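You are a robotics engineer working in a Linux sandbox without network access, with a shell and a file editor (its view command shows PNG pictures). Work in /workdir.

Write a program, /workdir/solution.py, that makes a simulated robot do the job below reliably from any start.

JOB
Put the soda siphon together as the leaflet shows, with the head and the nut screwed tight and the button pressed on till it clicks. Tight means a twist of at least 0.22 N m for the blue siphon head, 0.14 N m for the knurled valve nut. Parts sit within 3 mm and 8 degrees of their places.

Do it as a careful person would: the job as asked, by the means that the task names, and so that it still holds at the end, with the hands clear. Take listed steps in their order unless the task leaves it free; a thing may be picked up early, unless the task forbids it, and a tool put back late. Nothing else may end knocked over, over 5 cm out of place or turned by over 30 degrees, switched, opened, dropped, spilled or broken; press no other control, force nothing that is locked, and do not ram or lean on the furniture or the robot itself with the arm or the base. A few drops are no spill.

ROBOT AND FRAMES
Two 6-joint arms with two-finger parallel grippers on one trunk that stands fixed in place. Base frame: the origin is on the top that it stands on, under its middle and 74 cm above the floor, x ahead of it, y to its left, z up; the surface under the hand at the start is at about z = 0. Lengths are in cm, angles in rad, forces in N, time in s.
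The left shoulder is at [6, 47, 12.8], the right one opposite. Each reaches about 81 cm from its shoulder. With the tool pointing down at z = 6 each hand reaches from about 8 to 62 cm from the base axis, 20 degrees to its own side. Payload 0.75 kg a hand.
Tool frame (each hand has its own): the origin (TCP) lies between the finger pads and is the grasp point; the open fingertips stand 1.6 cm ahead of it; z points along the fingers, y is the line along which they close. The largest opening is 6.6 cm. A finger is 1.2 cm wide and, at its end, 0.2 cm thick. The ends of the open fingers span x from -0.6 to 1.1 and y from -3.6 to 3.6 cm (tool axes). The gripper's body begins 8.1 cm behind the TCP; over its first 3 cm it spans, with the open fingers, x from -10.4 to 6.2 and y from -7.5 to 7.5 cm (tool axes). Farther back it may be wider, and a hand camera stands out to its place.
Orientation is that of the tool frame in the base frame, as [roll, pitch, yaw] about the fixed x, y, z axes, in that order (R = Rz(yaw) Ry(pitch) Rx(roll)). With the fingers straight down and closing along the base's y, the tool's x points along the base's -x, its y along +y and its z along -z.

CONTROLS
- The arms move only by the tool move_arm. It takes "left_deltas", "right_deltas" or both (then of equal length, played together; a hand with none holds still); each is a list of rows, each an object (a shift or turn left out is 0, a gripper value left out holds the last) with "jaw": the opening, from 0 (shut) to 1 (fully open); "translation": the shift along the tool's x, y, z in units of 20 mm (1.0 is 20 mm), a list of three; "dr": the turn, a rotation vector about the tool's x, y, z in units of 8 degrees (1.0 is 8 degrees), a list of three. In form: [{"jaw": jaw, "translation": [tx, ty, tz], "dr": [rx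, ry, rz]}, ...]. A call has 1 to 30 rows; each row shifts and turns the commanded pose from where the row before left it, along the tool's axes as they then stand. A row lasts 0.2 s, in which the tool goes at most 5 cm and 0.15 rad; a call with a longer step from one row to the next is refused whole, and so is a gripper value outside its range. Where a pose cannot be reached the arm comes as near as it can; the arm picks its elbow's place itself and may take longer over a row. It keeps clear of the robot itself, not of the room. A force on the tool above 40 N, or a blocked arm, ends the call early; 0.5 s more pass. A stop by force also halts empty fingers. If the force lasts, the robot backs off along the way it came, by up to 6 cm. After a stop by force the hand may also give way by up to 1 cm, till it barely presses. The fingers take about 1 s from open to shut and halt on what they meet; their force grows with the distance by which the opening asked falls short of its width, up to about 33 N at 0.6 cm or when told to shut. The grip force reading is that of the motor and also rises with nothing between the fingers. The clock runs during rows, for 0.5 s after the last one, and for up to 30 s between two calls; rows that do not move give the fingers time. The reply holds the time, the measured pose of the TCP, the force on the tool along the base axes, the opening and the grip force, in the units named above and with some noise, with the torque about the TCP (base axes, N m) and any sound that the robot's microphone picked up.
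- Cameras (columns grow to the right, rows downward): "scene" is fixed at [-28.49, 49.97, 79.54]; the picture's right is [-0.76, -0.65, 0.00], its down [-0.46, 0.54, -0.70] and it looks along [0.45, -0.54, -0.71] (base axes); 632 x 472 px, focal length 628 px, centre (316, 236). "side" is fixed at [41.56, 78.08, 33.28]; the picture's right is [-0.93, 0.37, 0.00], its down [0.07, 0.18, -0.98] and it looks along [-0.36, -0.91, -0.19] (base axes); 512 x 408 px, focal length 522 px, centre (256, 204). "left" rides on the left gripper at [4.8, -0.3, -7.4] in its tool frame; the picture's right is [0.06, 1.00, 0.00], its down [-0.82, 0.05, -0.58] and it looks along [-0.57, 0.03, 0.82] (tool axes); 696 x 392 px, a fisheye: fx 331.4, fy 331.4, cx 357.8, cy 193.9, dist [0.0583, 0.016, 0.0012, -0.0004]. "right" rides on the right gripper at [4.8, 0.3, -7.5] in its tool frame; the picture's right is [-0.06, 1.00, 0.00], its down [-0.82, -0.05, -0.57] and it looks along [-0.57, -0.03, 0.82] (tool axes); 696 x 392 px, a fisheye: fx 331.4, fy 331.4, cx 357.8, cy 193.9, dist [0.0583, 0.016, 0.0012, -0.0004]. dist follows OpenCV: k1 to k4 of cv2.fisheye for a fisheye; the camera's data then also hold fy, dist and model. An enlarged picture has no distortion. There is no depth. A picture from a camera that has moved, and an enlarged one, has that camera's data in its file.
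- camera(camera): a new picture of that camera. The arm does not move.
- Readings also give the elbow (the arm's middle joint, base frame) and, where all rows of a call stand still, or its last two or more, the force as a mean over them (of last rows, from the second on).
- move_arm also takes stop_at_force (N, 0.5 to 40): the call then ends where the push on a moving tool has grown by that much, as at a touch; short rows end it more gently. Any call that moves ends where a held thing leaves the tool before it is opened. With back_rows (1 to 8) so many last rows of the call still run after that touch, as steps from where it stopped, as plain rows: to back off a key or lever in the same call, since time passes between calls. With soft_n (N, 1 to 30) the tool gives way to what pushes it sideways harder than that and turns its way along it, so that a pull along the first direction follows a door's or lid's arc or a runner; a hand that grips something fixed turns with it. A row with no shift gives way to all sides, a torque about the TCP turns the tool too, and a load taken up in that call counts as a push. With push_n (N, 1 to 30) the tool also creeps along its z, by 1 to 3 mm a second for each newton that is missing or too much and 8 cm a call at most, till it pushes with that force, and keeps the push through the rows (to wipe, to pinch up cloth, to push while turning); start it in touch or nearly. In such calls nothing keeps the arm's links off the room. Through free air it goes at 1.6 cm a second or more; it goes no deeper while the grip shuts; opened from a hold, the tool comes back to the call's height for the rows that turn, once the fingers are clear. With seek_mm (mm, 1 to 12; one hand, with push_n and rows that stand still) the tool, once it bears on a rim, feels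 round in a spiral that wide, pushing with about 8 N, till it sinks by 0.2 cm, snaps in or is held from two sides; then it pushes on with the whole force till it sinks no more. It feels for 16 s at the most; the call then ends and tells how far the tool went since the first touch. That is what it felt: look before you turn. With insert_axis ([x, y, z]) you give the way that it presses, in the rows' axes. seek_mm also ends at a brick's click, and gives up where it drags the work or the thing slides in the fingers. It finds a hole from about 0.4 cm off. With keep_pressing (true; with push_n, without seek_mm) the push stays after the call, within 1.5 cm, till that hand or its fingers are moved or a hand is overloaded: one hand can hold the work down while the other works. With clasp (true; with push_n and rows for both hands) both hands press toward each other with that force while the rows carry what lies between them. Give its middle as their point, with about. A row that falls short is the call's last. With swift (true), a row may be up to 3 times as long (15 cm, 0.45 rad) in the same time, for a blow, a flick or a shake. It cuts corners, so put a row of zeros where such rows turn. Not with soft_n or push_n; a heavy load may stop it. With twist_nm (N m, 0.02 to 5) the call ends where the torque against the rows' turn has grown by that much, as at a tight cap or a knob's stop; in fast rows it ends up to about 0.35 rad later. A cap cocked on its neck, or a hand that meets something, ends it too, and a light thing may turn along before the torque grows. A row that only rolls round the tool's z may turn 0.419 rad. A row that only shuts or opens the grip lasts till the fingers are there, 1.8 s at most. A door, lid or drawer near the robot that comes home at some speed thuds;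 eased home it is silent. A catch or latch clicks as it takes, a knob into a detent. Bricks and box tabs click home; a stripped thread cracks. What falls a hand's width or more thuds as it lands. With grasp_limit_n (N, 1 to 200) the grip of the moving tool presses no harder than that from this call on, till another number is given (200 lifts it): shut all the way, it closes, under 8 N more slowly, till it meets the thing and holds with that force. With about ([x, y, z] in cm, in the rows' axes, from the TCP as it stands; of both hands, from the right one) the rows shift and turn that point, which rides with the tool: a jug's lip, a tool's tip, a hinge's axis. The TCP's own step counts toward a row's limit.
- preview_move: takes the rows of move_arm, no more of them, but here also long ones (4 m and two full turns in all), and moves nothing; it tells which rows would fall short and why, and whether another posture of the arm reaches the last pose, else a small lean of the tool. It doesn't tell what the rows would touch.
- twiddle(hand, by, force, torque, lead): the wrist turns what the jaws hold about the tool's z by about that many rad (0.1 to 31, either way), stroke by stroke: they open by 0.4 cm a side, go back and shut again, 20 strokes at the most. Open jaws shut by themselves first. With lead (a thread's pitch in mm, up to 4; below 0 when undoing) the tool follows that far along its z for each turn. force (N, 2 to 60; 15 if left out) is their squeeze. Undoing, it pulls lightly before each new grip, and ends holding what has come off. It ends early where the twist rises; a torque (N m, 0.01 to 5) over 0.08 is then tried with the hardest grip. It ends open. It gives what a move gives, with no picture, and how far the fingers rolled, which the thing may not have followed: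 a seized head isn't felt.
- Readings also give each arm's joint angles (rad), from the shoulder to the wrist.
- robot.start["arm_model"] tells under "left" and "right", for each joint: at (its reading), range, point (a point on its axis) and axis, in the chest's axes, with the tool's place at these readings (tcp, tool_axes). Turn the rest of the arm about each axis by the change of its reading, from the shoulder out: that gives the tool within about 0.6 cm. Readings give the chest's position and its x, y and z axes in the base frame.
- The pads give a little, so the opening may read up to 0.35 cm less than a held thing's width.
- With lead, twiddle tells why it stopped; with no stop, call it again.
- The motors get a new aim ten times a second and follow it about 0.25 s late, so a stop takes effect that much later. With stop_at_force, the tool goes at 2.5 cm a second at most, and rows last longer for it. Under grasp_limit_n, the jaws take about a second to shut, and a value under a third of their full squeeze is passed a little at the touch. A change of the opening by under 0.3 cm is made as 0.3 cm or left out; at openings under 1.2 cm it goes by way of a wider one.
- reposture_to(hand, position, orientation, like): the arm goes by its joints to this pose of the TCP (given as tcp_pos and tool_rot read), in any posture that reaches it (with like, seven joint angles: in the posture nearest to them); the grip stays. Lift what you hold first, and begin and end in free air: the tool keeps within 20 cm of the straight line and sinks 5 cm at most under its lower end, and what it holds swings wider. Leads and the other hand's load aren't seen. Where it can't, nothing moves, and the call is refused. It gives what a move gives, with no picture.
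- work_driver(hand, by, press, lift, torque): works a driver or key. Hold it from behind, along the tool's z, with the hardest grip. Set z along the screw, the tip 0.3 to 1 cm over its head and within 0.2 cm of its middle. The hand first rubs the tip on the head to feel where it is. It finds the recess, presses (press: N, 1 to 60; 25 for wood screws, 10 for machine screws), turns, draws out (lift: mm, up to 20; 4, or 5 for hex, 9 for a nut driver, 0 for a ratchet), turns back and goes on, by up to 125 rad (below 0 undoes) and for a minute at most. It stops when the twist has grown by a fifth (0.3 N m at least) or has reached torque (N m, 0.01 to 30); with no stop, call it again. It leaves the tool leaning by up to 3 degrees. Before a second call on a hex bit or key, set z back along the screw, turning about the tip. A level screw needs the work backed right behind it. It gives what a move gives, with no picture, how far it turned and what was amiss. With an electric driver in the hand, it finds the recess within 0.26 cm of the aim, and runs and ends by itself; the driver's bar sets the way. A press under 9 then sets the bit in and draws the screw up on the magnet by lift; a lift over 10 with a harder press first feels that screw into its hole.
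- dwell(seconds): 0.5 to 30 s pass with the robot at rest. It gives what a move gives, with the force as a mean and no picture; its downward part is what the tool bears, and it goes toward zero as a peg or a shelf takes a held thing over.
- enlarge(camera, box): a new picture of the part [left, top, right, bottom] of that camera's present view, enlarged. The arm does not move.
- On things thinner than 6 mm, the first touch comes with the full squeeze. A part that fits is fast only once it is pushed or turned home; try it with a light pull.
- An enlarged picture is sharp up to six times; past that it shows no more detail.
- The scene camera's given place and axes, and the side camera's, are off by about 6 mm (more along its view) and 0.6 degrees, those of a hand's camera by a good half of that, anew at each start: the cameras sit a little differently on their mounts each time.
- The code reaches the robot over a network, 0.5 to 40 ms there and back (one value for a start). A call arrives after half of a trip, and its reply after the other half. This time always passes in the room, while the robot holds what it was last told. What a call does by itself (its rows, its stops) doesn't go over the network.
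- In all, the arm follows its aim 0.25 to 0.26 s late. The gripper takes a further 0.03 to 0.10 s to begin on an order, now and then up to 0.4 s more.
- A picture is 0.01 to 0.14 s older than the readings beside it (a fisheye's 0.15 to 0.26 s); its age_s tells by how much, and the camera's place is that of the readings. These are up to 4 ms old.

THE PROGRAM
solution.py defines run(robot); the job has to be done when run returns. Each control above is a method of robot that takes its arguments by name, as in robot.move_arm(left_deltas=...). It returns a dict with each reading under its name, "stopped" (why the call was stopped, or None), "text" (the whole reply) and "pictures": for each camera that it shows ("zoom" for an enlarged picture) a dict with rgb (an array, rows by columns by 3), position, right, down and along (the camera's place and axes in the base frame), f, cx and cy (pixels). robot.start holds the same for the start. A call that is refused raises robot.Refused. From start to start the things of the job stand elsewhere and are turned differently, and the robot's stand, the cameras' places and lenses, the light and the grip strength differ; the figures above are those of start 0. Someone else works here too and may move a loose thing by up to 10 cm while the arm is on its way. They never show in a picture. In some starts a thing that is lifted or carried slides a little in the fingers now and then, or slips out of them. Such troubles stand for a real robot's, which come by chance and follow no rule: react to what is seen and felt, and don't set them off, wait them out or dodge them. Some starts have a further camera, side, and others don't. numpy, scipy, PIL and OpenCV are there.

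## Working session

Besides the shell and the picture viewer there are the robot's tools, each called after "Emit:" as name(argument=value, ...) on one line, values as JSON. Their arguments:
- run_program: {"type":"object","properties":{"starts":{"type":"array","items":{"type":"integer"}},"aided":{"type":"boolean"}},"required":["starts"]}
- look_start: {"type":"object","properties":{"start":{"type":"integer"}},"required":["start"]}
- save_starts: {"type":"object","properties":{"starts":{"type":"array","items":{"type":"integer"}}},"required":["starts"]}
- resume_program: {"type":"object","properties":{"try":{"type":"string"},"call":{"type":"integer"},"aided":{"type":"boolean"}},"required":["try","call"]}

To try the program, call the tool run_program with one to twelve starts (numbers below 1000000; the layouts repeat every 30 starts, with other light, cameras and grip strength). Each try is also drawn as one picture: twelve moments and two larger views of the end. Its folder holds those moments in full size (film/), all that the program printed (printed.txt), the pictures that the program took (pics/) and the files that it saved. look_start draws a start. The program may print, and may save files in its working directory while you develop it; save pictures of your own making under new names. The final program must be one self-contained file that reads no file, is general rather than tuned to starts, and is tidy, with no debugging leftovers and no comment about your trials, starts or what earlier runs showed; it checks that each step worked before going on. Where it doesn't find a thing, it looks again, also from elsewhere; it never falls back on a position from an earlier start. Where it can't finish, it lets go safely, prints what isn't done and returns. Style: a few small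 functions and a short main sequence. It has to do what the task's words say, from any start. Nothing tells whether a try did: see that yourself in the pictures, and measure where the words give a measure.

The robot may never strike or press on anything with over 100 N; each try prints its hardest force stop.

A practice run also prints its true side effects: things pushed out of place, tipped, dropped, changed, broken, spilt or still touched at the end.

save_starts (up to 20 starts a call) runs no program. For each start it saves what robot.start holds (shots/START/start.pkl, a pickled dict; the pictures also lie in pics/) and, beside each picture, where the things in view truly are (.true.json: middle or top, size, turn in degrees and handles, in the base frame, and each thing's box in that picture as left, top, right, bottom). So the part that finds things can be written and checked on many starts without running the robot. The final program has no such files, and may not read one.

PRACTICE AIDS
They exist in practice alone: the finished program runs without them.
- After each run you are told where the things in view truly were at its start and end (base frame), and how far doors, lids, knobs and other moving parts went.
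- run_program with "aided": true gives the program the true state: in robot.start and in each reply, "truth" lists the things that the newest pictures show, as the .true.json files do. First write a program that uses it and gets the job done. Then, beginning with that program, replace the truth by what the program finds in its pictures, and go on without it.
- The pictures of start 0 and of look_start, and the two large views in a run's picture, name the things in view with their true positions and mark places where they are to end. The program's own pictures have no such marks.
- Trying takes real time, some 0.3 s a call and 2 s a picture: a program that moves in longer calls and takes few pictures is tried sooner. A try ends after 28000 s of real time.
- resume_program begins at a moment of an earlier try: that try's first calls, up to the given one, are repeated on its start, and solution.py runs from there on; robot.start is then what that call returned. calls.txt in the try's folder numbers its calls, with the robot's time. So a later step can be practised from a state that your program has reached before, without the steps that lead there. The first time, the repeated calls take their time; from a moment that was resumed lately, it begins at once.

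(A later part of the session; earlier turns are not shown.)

View /workdir/v/m.png

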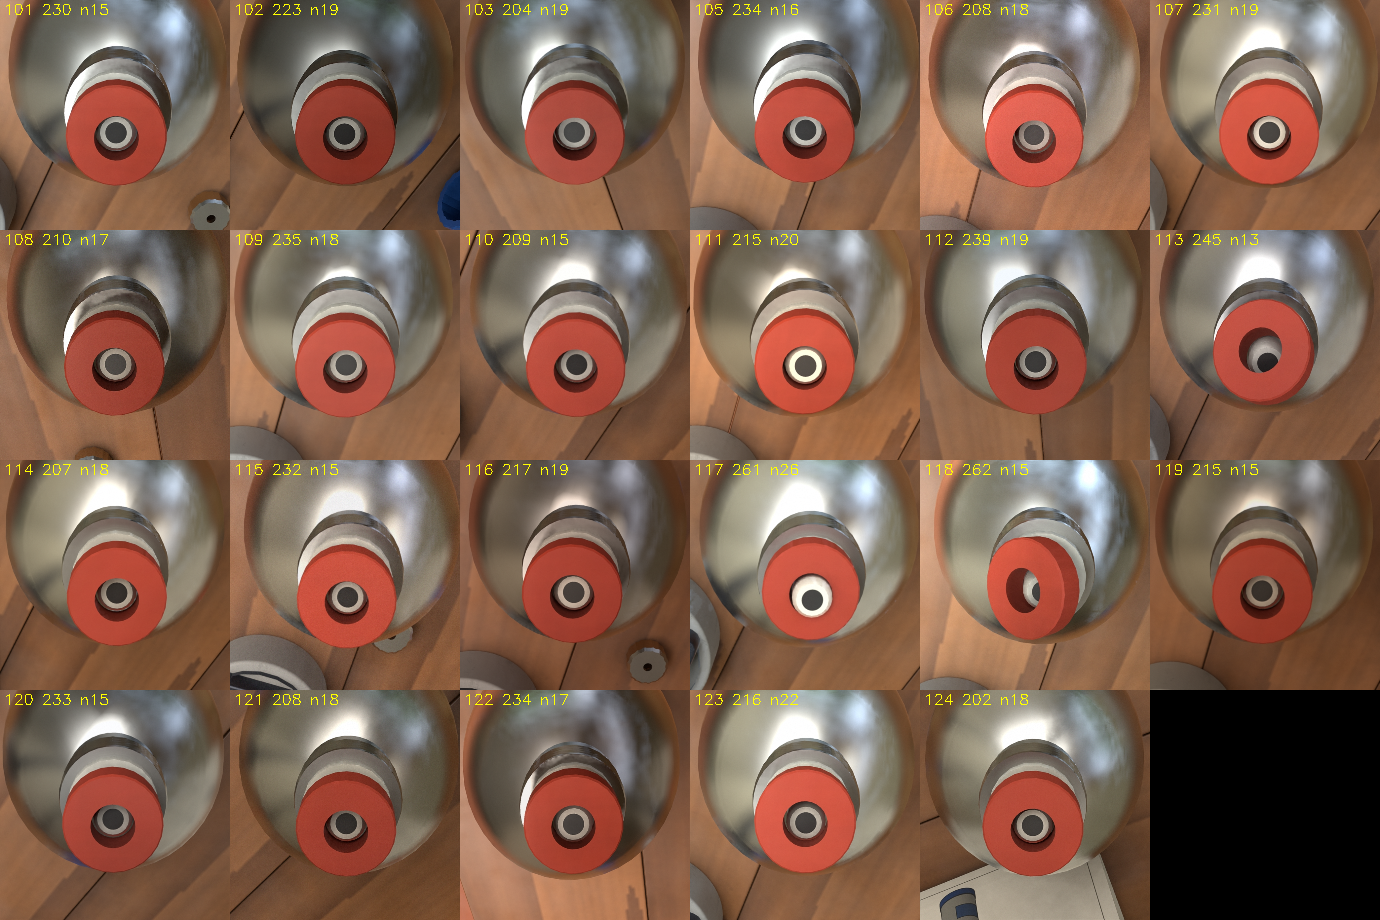

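```bash
cd /workdir && ls && wc -l src/*.py
```

```text
L.sh
P.sh
S.py
__pycache__
b.sh
ba.py
calls.py
design.py
dev
e1.py
e2.py
e3.py
e4.py
e5.py
ed.py
final.py
final_v4.py
final_v5.py
fitk.py
fitl.py
mk_multi.py
mont.py
off.py
pics
prof.py
runs
shots
solution.py
src
src_v1
src_v2
src_v3
src_v4
src_v5
start0
t1.py
t10.py
t11.py
t12.py
t13.py
t14.py
t15.py
t16.py
t17.py
t18.py
t19.py
t2.py
t20.py
t21.py
t22.py
t23.py
t24.py
t25.py
t26.py
t27.py
t28.py
t29.py
t3.py
t30.py
t31.py
t32.py
t33.py
t34.py
t35.py
t36.py
t37.py
t38.py
t39.py
t4.py
t40.py
t41.py
t42.py
t43.py
t44.py
t5.py
t6.py
t7.py
t8.py
t9.py
v
  163 src/01_kinematics.py
  218 src/02_arm.py
   70 src/03_view.py
   95 src/04_calibrate.py
  260 src/05_shapes.py
   87 src/06_finding.py
  143 src/07_routes.py
  558 src/08_handling.py
  284 src/09_fitting.py
   24 src/10_main.py
 1902 total
```

```bash
cd /workdir && cat src/09_*.py
```

```text
# ---------------------------------------------------------------- fitting the parts onto the bottle

SIGHT_OFFSETS = {"tube": (0.0, 1.5), "head": (2.9, 3.0), "pin": (1.8, 2.5)}  # how far short of and above the stack
LEANING_OFFSETS = {"tube": (-7.0, 1.5), "pin": (3.5, 2.0)}  # the same for a part that was picked up lying
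ENTERED = {"tube": 1.85, "seal": 19.0, "head": 17.2, "pin": 20.55, "nut": 22.25, "button": 24.8}  # once lower than this
RESTS = dict(SEATS, seal=18.5, head=16.9, nut=21.87, button=24.0)  # before a part is screwed or pressed home
THREADS = {"head": (0.3, 0.22), "nut": (0.15, 0.14)}  # pitch, and twist in N m
TAMPING = {"tube": (16.4, 1.8, (8, 16)), "seal": (0.9, 1.8, (16, 22, 28)), "head": (6.6, 1.6, (6,)),
           "nut": (1.7, 1.4, (6,)), "button": (1.65, 0.8, (14, 20, 25, 29))}  # height of the face, opening, forces
TIPS = np.array([0.2, 0.0, 1.6])


def carrying_pose(held, point, heading):
    """The tool's pose that has the part in it upright, with the middle of its underside at a point."""
    R = pointing(heading, upright_lean(held))
    return point - R @ held.p, R


def measure_stack(bench, blockers):
    """Notes where the top of the stack is, as the main hand sees it from close by."""
    stack = bench.parts["bottle"]
    seen = refit(bench.main.zoom(*focus(stack)), stack, blockers)
    log("stack", P.n, seen.p, seen.p - stack.p, round(seen.quality, 2), terr(seen), [(k, round(v, 2), P.truth[k]["foot_top_z"][0], P.truth[k]["tilt"]) for k, v in list(stack.layers.items())[-1:]], P.truth["bottle"]["yaw"])
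    if seen.quality < 0.3:
        find(bench, "bottle")
        raise Trouble("the bottle has been moved")
    stack.p = at_height(seen.p, bench.rise)


def leaning(held):
    return abs(upright_lean(held)) > 0.35


def sighting_pose(held, stack, heading):
    """Near the top of the stack, to one side so that the part and the fingers don't hide it from the camera."""
    short, above = (LEANING_OFFSETS if leaning(held) else SIGHT_OFFSETS).get(held.name, (2.8, 3.0))
    return carrying_pose(held, stack.top + above * UP - short * pointing(heading)[:, 0], heading)


def fitting_heading(bench):
    """The heading in which the main hand sets its part on; a screw part starts with the wrist wound back."""
    arm, stack, held = bench.main, bench.parts["bottle"], bench.main.held
    for swivel in (2.7, 2.4, 2.1, 1.8, 1.5) * (held.name in THREADS) + (0.4, 0.9, -0.9, 1.4, -1.4, 1.9, -1.9, 2.4, -2.4):
        heading = bearing(stack.p - SHOULDER[arm.side]) + swivel
        poses = [carrying_pose(held, point, heading) for point in (stack.top + UP, stack.at(SEATS[held.name]))]
        if all(clearance(arm, posture(arm.side, *pose), bench.balls(without="bottle")) > 0.5
               for pose in (sighting_pose(held, stack, heading), *poses)):
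            return heading
    raise Trouble(f"the main arm can't hold the {held.name} over the bottle")


def measure_held(arm):
    """Notes how the part lies in the hand; it may have slid there."""
    (p, R), part, fingers = arm.pose, arm.carried, Fingers(arm)
    view = arm.zoom(part.middle, 3 + part.height * 0.7 + part.shape.radius)
    if part.name == "seal":
        fingers.opening = 2 * part.shape.radius - 0.15
        view.unsquash(p, R[:, 1], arm.opening / fingers.opening)
    swing = 0.04 if part.name in IN_BLOCK else 0.015
    steady, slid = (fit(view, part, loose(shift, tilt, R), [fingers], p + R @ PADS)
                    for shift, tilt in (([0.2, 0.08, 0.12], [0.015, swing, 0]), ([0.4, 0.08, 0.5], [0.03, 0.2, 0])))
    part = slid if slid.quality > max(steady.quality + 0.12, 0.52) else steady
    log("held", part.name, P.n, in_hand(part, p, R).p, in_hand(part, p, R).axis, "was", arm.held.p, arm.held.axis, round(steady.quality, 2), round(slid.quality, 2), terr(part))
    if part.quality < 0.4:
        raise Trouble(f"the {part.name} is not to be seen in the hand")
    arm.held = in_hand(part, p, R)


def sight(bench, heading):
    """Brings the part in the main hand near the top of the stack, and measures both from that one standpoint."""
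    arm = bench.main
    bench.travel(arm, *sighting_pose(arm.held, bench.parts["bottle"], heading), speed=10)
    measure_held(arm)
    measure_stack(bench, [Fingers(arm), arm.carried])


def carried_level(bench):
    """How high over the bottle's foot the main hand has its part."""
    return bench.main.carried.p[2] - bench.rise


def twist(arm, angle, push):
    """Turns the part in the hand clockwise about its axis, along its thread, while pushing on it with this force."""
    (p, R), path = forward(arm.side, arm.goal), [arm.goal]
    p = at_height(p, arm.pose[0][2])
    pivot = p + R @ (arm.held.p * [1, 0, 1])
    pitch = THREADS[arm.held.name][0] if arm.held.name in THREADS else 0.0
    for a in np.linspace(0, angle, int(angle / 0.14) + 2)[1:]:
        T = about_z(-a)
        path.append(inverse(arm.side, pivot + T @ (p - pivot) - pitch * a / (2 * np.pi) * UP, T @ R, path[-1]))
    arm.bear_down(push, path[1:])
    log(f"[{P.n}] twist {angle:.2f} {arm.carried.p} j5 {arm.q[5]:.2f} tilt {np.degrees(np.arccos(-arm.pose[1][2, 2])):.1f} push {push} F {arm.reply[arm.side + '_force']} M {arm.torque:.2f} lag {10.4 * HANDED[arm.side] * (arm.goal[5] - arm.q[5]):.2f} o {arm.opening}")


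def lower(bench, point, heading):
    """Lowers the part in the main hand from over a point, with a twist where it catches; tells whether it went in."""
    arm, name = bench.main, bench.main.held.name
    push = 6 if name == "seal" else 8

    def bears(level):
        return arm.press(push, carrying_pose(arm.held, at_height(point, level), heading)[0][2])

    arm.line(*carrying_pose(arm.held, point + 0.6 * UP, heading), speed=4)
    arm.settle(0.06, 4)
    show(arm, "above")
    if name == "tube" and not bears(point[2] - 1.0):
        arm.line(*carrying_pose(arm.held, at_height(point, SEATS[name] + 1.0), heading), speed=5)
    for angle in [0] if leaning(arm.held) else [0.4, 0.4, 0]:
        if not bears(SEATS[name] - 0.8):
            raise Trouble(f"the {name} finds nothing under it")
        log("bears at %.2f" % arm.carried.p[2], P.truth[name]["foot_top_z"], P.truth[name]["tilt"], T(name) - T("bottle"))
        if carried_level(bench) < ENTERED[name]:
            return True
        if angle:
            twist(arm, angle, 7)
    return False


def mate(bench):
    """Sets the part in the main hand into or onto the stack, and tries a little to the side if it catches. The seal
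    is not lifted again: it clings to the tube and would pull that out."""
    arm, stack, name = bench.main, bench.parts["bottle"], bench.main.held.name
    heading, ways = fitting_heading(bench), circle(UP, 8)
    for offset in (0 * UP, *0.15 * ways[[0, 4, 2, 6]], *0.27 * ways[[1, 5, 3, 7]]):
        sight(bench, heading)
        point = stack.top + offset
        if name == "seal":
            stack.layers[name] = RESTS[name]
        if lower(bench, point, heading) or name == "seal":
            stack.layers[name] = carried_level(bench) if name == "seal" else RESTS[name]
            if name in THREADS:
                stroke(bench, name, [])
            return unhand(bench)
        arm.ease_off()
    raise Trouble(f"the {name} does not go on")


def unhand(bench):
    """Lets go of the part on the stack, and notes where that has left the stack and the spout."""
    arm, stack = bench.main, bench.parts["bottle"]
    stack.p = at_height(arm.carried.p, bench.rise)
    if arm.held.name == "head":
        bench.spout = unit(arm.carried.spout * [1, 1, 0])
    let_go(arm, stack.height + 4 - arm.pose[0][2])


def look_down(bench, heading):
    """Brings the empty main hand over the stack, and measures where the stack stands."""
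    arm, stack = bench.main, bench.parts["bottle"]
    name = list(stack.layers)[-1]
    top = Part(name, stack.at(stack.layers[name]))
    p, R = grip_pose(top, heading)
    bench.travel(arm, at_height(p, max(p[2] + 5, stack.height + 3)), R)
    measure_stack(bench, [Fingers(arm)])


def stroke(bench, name, twists):
    """Screws the part in the main hand on as far as the wrist turns; tells whether it is tight. Near the end, an
    ever firmer push keeps the bottle from turning along. `twists` gathers the readings of all strokes."""
    arm, layers, (pitch, tight) = bench.main, bench.parts["bottle"].layers, THREADS[name]
    arm.ease_off()
    while (room := 2.85 - HANDED[arm.side] * arm.goal[5]) > 0.1 and carried_level(bench) > layers[name] - 0.55:
        drag = np.median([0.08] + [reading for reading in twists if reading < 0.15])
        hard = sum(reading > drag + 0.1 for reading in twists)
        free = layers[name] - SEATS[name] > 0.5 * pitch
        angle = min(room, 1.25 if free else 0.2 if twists and twists[-1] > drag + 0.1 else 0.4)
        twist(arm, angle, 8 if free else min(3 + 50 * tight + 1.5 * hard, 21))
        layers[name] = max(layers[name] - pitch * angle / (2 * np.pi), SEATS[name])
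        twists.append(arm.torque)
        if arm.torque - drag > tight + 0.07 and not free:
            return True
    return False


def tighten(bench, name):
    """Grips a screw part anew and turns it, till it is tight."""
    arm, stack, twists = bench.main, bench.parts["bottle"], []
    for _ in range(8):
        headings = bearing(stack.p - SHOULDER[arm.side]) + np.arange(2.75, 0, -0.1)
        heading = next(h for h in headings if name != "head" or abs(pointing(h)[:, 1] @ bench.spout) < 0.45)
        look_down(bench, heading)
        part = Part(name, stack.at(stack.layers[name]), spout=bench.spout if name == "head" else None)
        grip(arm, part, *grip_pose(part, heading))
        tight = stroke(bench, name, twists)
        unhand(bench)
        if tight:
            stack.layers[name] = SEATS[name]
            return
    raise Trouble(f"the {name} does not get tight")


def tamp(bench, name):
    """Presses on the top part with the fingertips, and checks by their height, and the button's click, that it is
    home. The height at which they feel it is the reference for the next part."""
    arm, stack, (face, width, forces) = bench.main, bench.parts["bottle"], TAMPING[name]
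    heading, tolerance = bearing(stack.p - SHOULDER[arm.side]) + 0.4, 0.45 if name == "tube" else 0.25
    look_down(bench, heading)
    R, level = pointing(heading), stack.at(SEATS[name] + face)[2] + TIPS[2]
    arm.line(stack.at(stack.layers[name] + face + 1.4) - R @ TIPS, R, width=width)
    arm.settle(0.08, 3)
    touches = arm.press(7, level - 0.6)
    for force in forces:
        if touches:
            arm.shove(force)
        proud = arm.pose[0][2] - level
        home = abs(proud) < tolerance and (name != "button" or "snap" in arm.heard)
        log("tamp", name, "miss %.2f" % proud, P.truth[name]["foot_top_z"], P.truth[name]["tilt"], T(name) - T("bottle"), "rise %.2f" % bench.rise)
        if home:
            break
    arm.ease_off()
    arm.line(arm.pose[0] + 3.5 * UP)
    arm.jaws(OPEN)
    if proud < -0.5 and name not in THREADS:
        bench.parts[name] = Part(name, at_height(stack.p, 0))
        del stack.layers[name]
    if not home:
        raise Trouble(f"the {name} is not home")
    stack.layers[name] = SEATS[name]
    bench.rise += proud * (1.0 if name == "tube" else 0.5)


def install(bench, name):
    """Does a step of the leaflet. The first is to stand the bottle within easy reach."""
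    if name == "bottle":
        if not bench.parts["head"].quality:
            find(bench, "head")
        bring(bench, name)
    if name not in bench.parts["bottle"].layers:
        if bench.main.held is None:
            fetch(bench, name)
        checkpoint(bench, name + "_held")
        bench.main.heard = ""
        mate(bench)
        checkpoint(bench, name + "_on")
    if name in THREADS:
        tighten(bench, name)
    if name in TAMPING:
        tamp(bench, name)


def free(bench, arm):
    """Empties a hand: notes where a part was lost, leaves one on the stack, or puts it back."""
    stack = bench.parts.get("bottle")
    if arm.held is not None and arm.jaws(0) < 0.25:
        lost, arm.held = arm.carried, None
        if stack is not None and apart(lost.p, stack.p) < 0.4 and lost.p[2] < stack.height + 1:
            stack.layers.setdefault(lost.name, RESTS[lost.name])
        else:
            bench.parts[lost.name] = settled(lost)
    if arm.held is None:
        if arm.opening < OPEN - 0.3:
            let_go(arm, 0.0)
    elif stack is not None and arm.held.name in stack.layers:
        unhand(bench)
    else:
        put_back(bench, arm)


def recover(bench):
    """Frees the hands after a mishap; a part from the block is kept while it can still be fitted."""
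    for arm in bench.arms:
        keep = arm is bench.main and arm.held is not None and arm.held.name in IN_BLOCK and arm.opening > 0.25
        if not keep or not within_reach(bench, bench.parts["bottle"]):
            free(bench, arm)
    stack = bench.parts["bottle"]
    if "head" not in stack.layers and not within_reach(bench, stack):
        bring(bench, "bottle")


def persist(bench, name):
    """Fits a part, and tries again after a mishap; tells whether that worked."""
    for attempt in range(8):
        try:
            if attempt:
                recover(bench)
            checkpoint(bench, name + str(attempt))
            install(bench, name)
            return True
        except Trouble as trouble:
            print(trouble)
            log("TROUBLE", P.n, trouble, {k: (v["centre"], v["tilt"]) for k, v in P.truth.items()})
    return False
```

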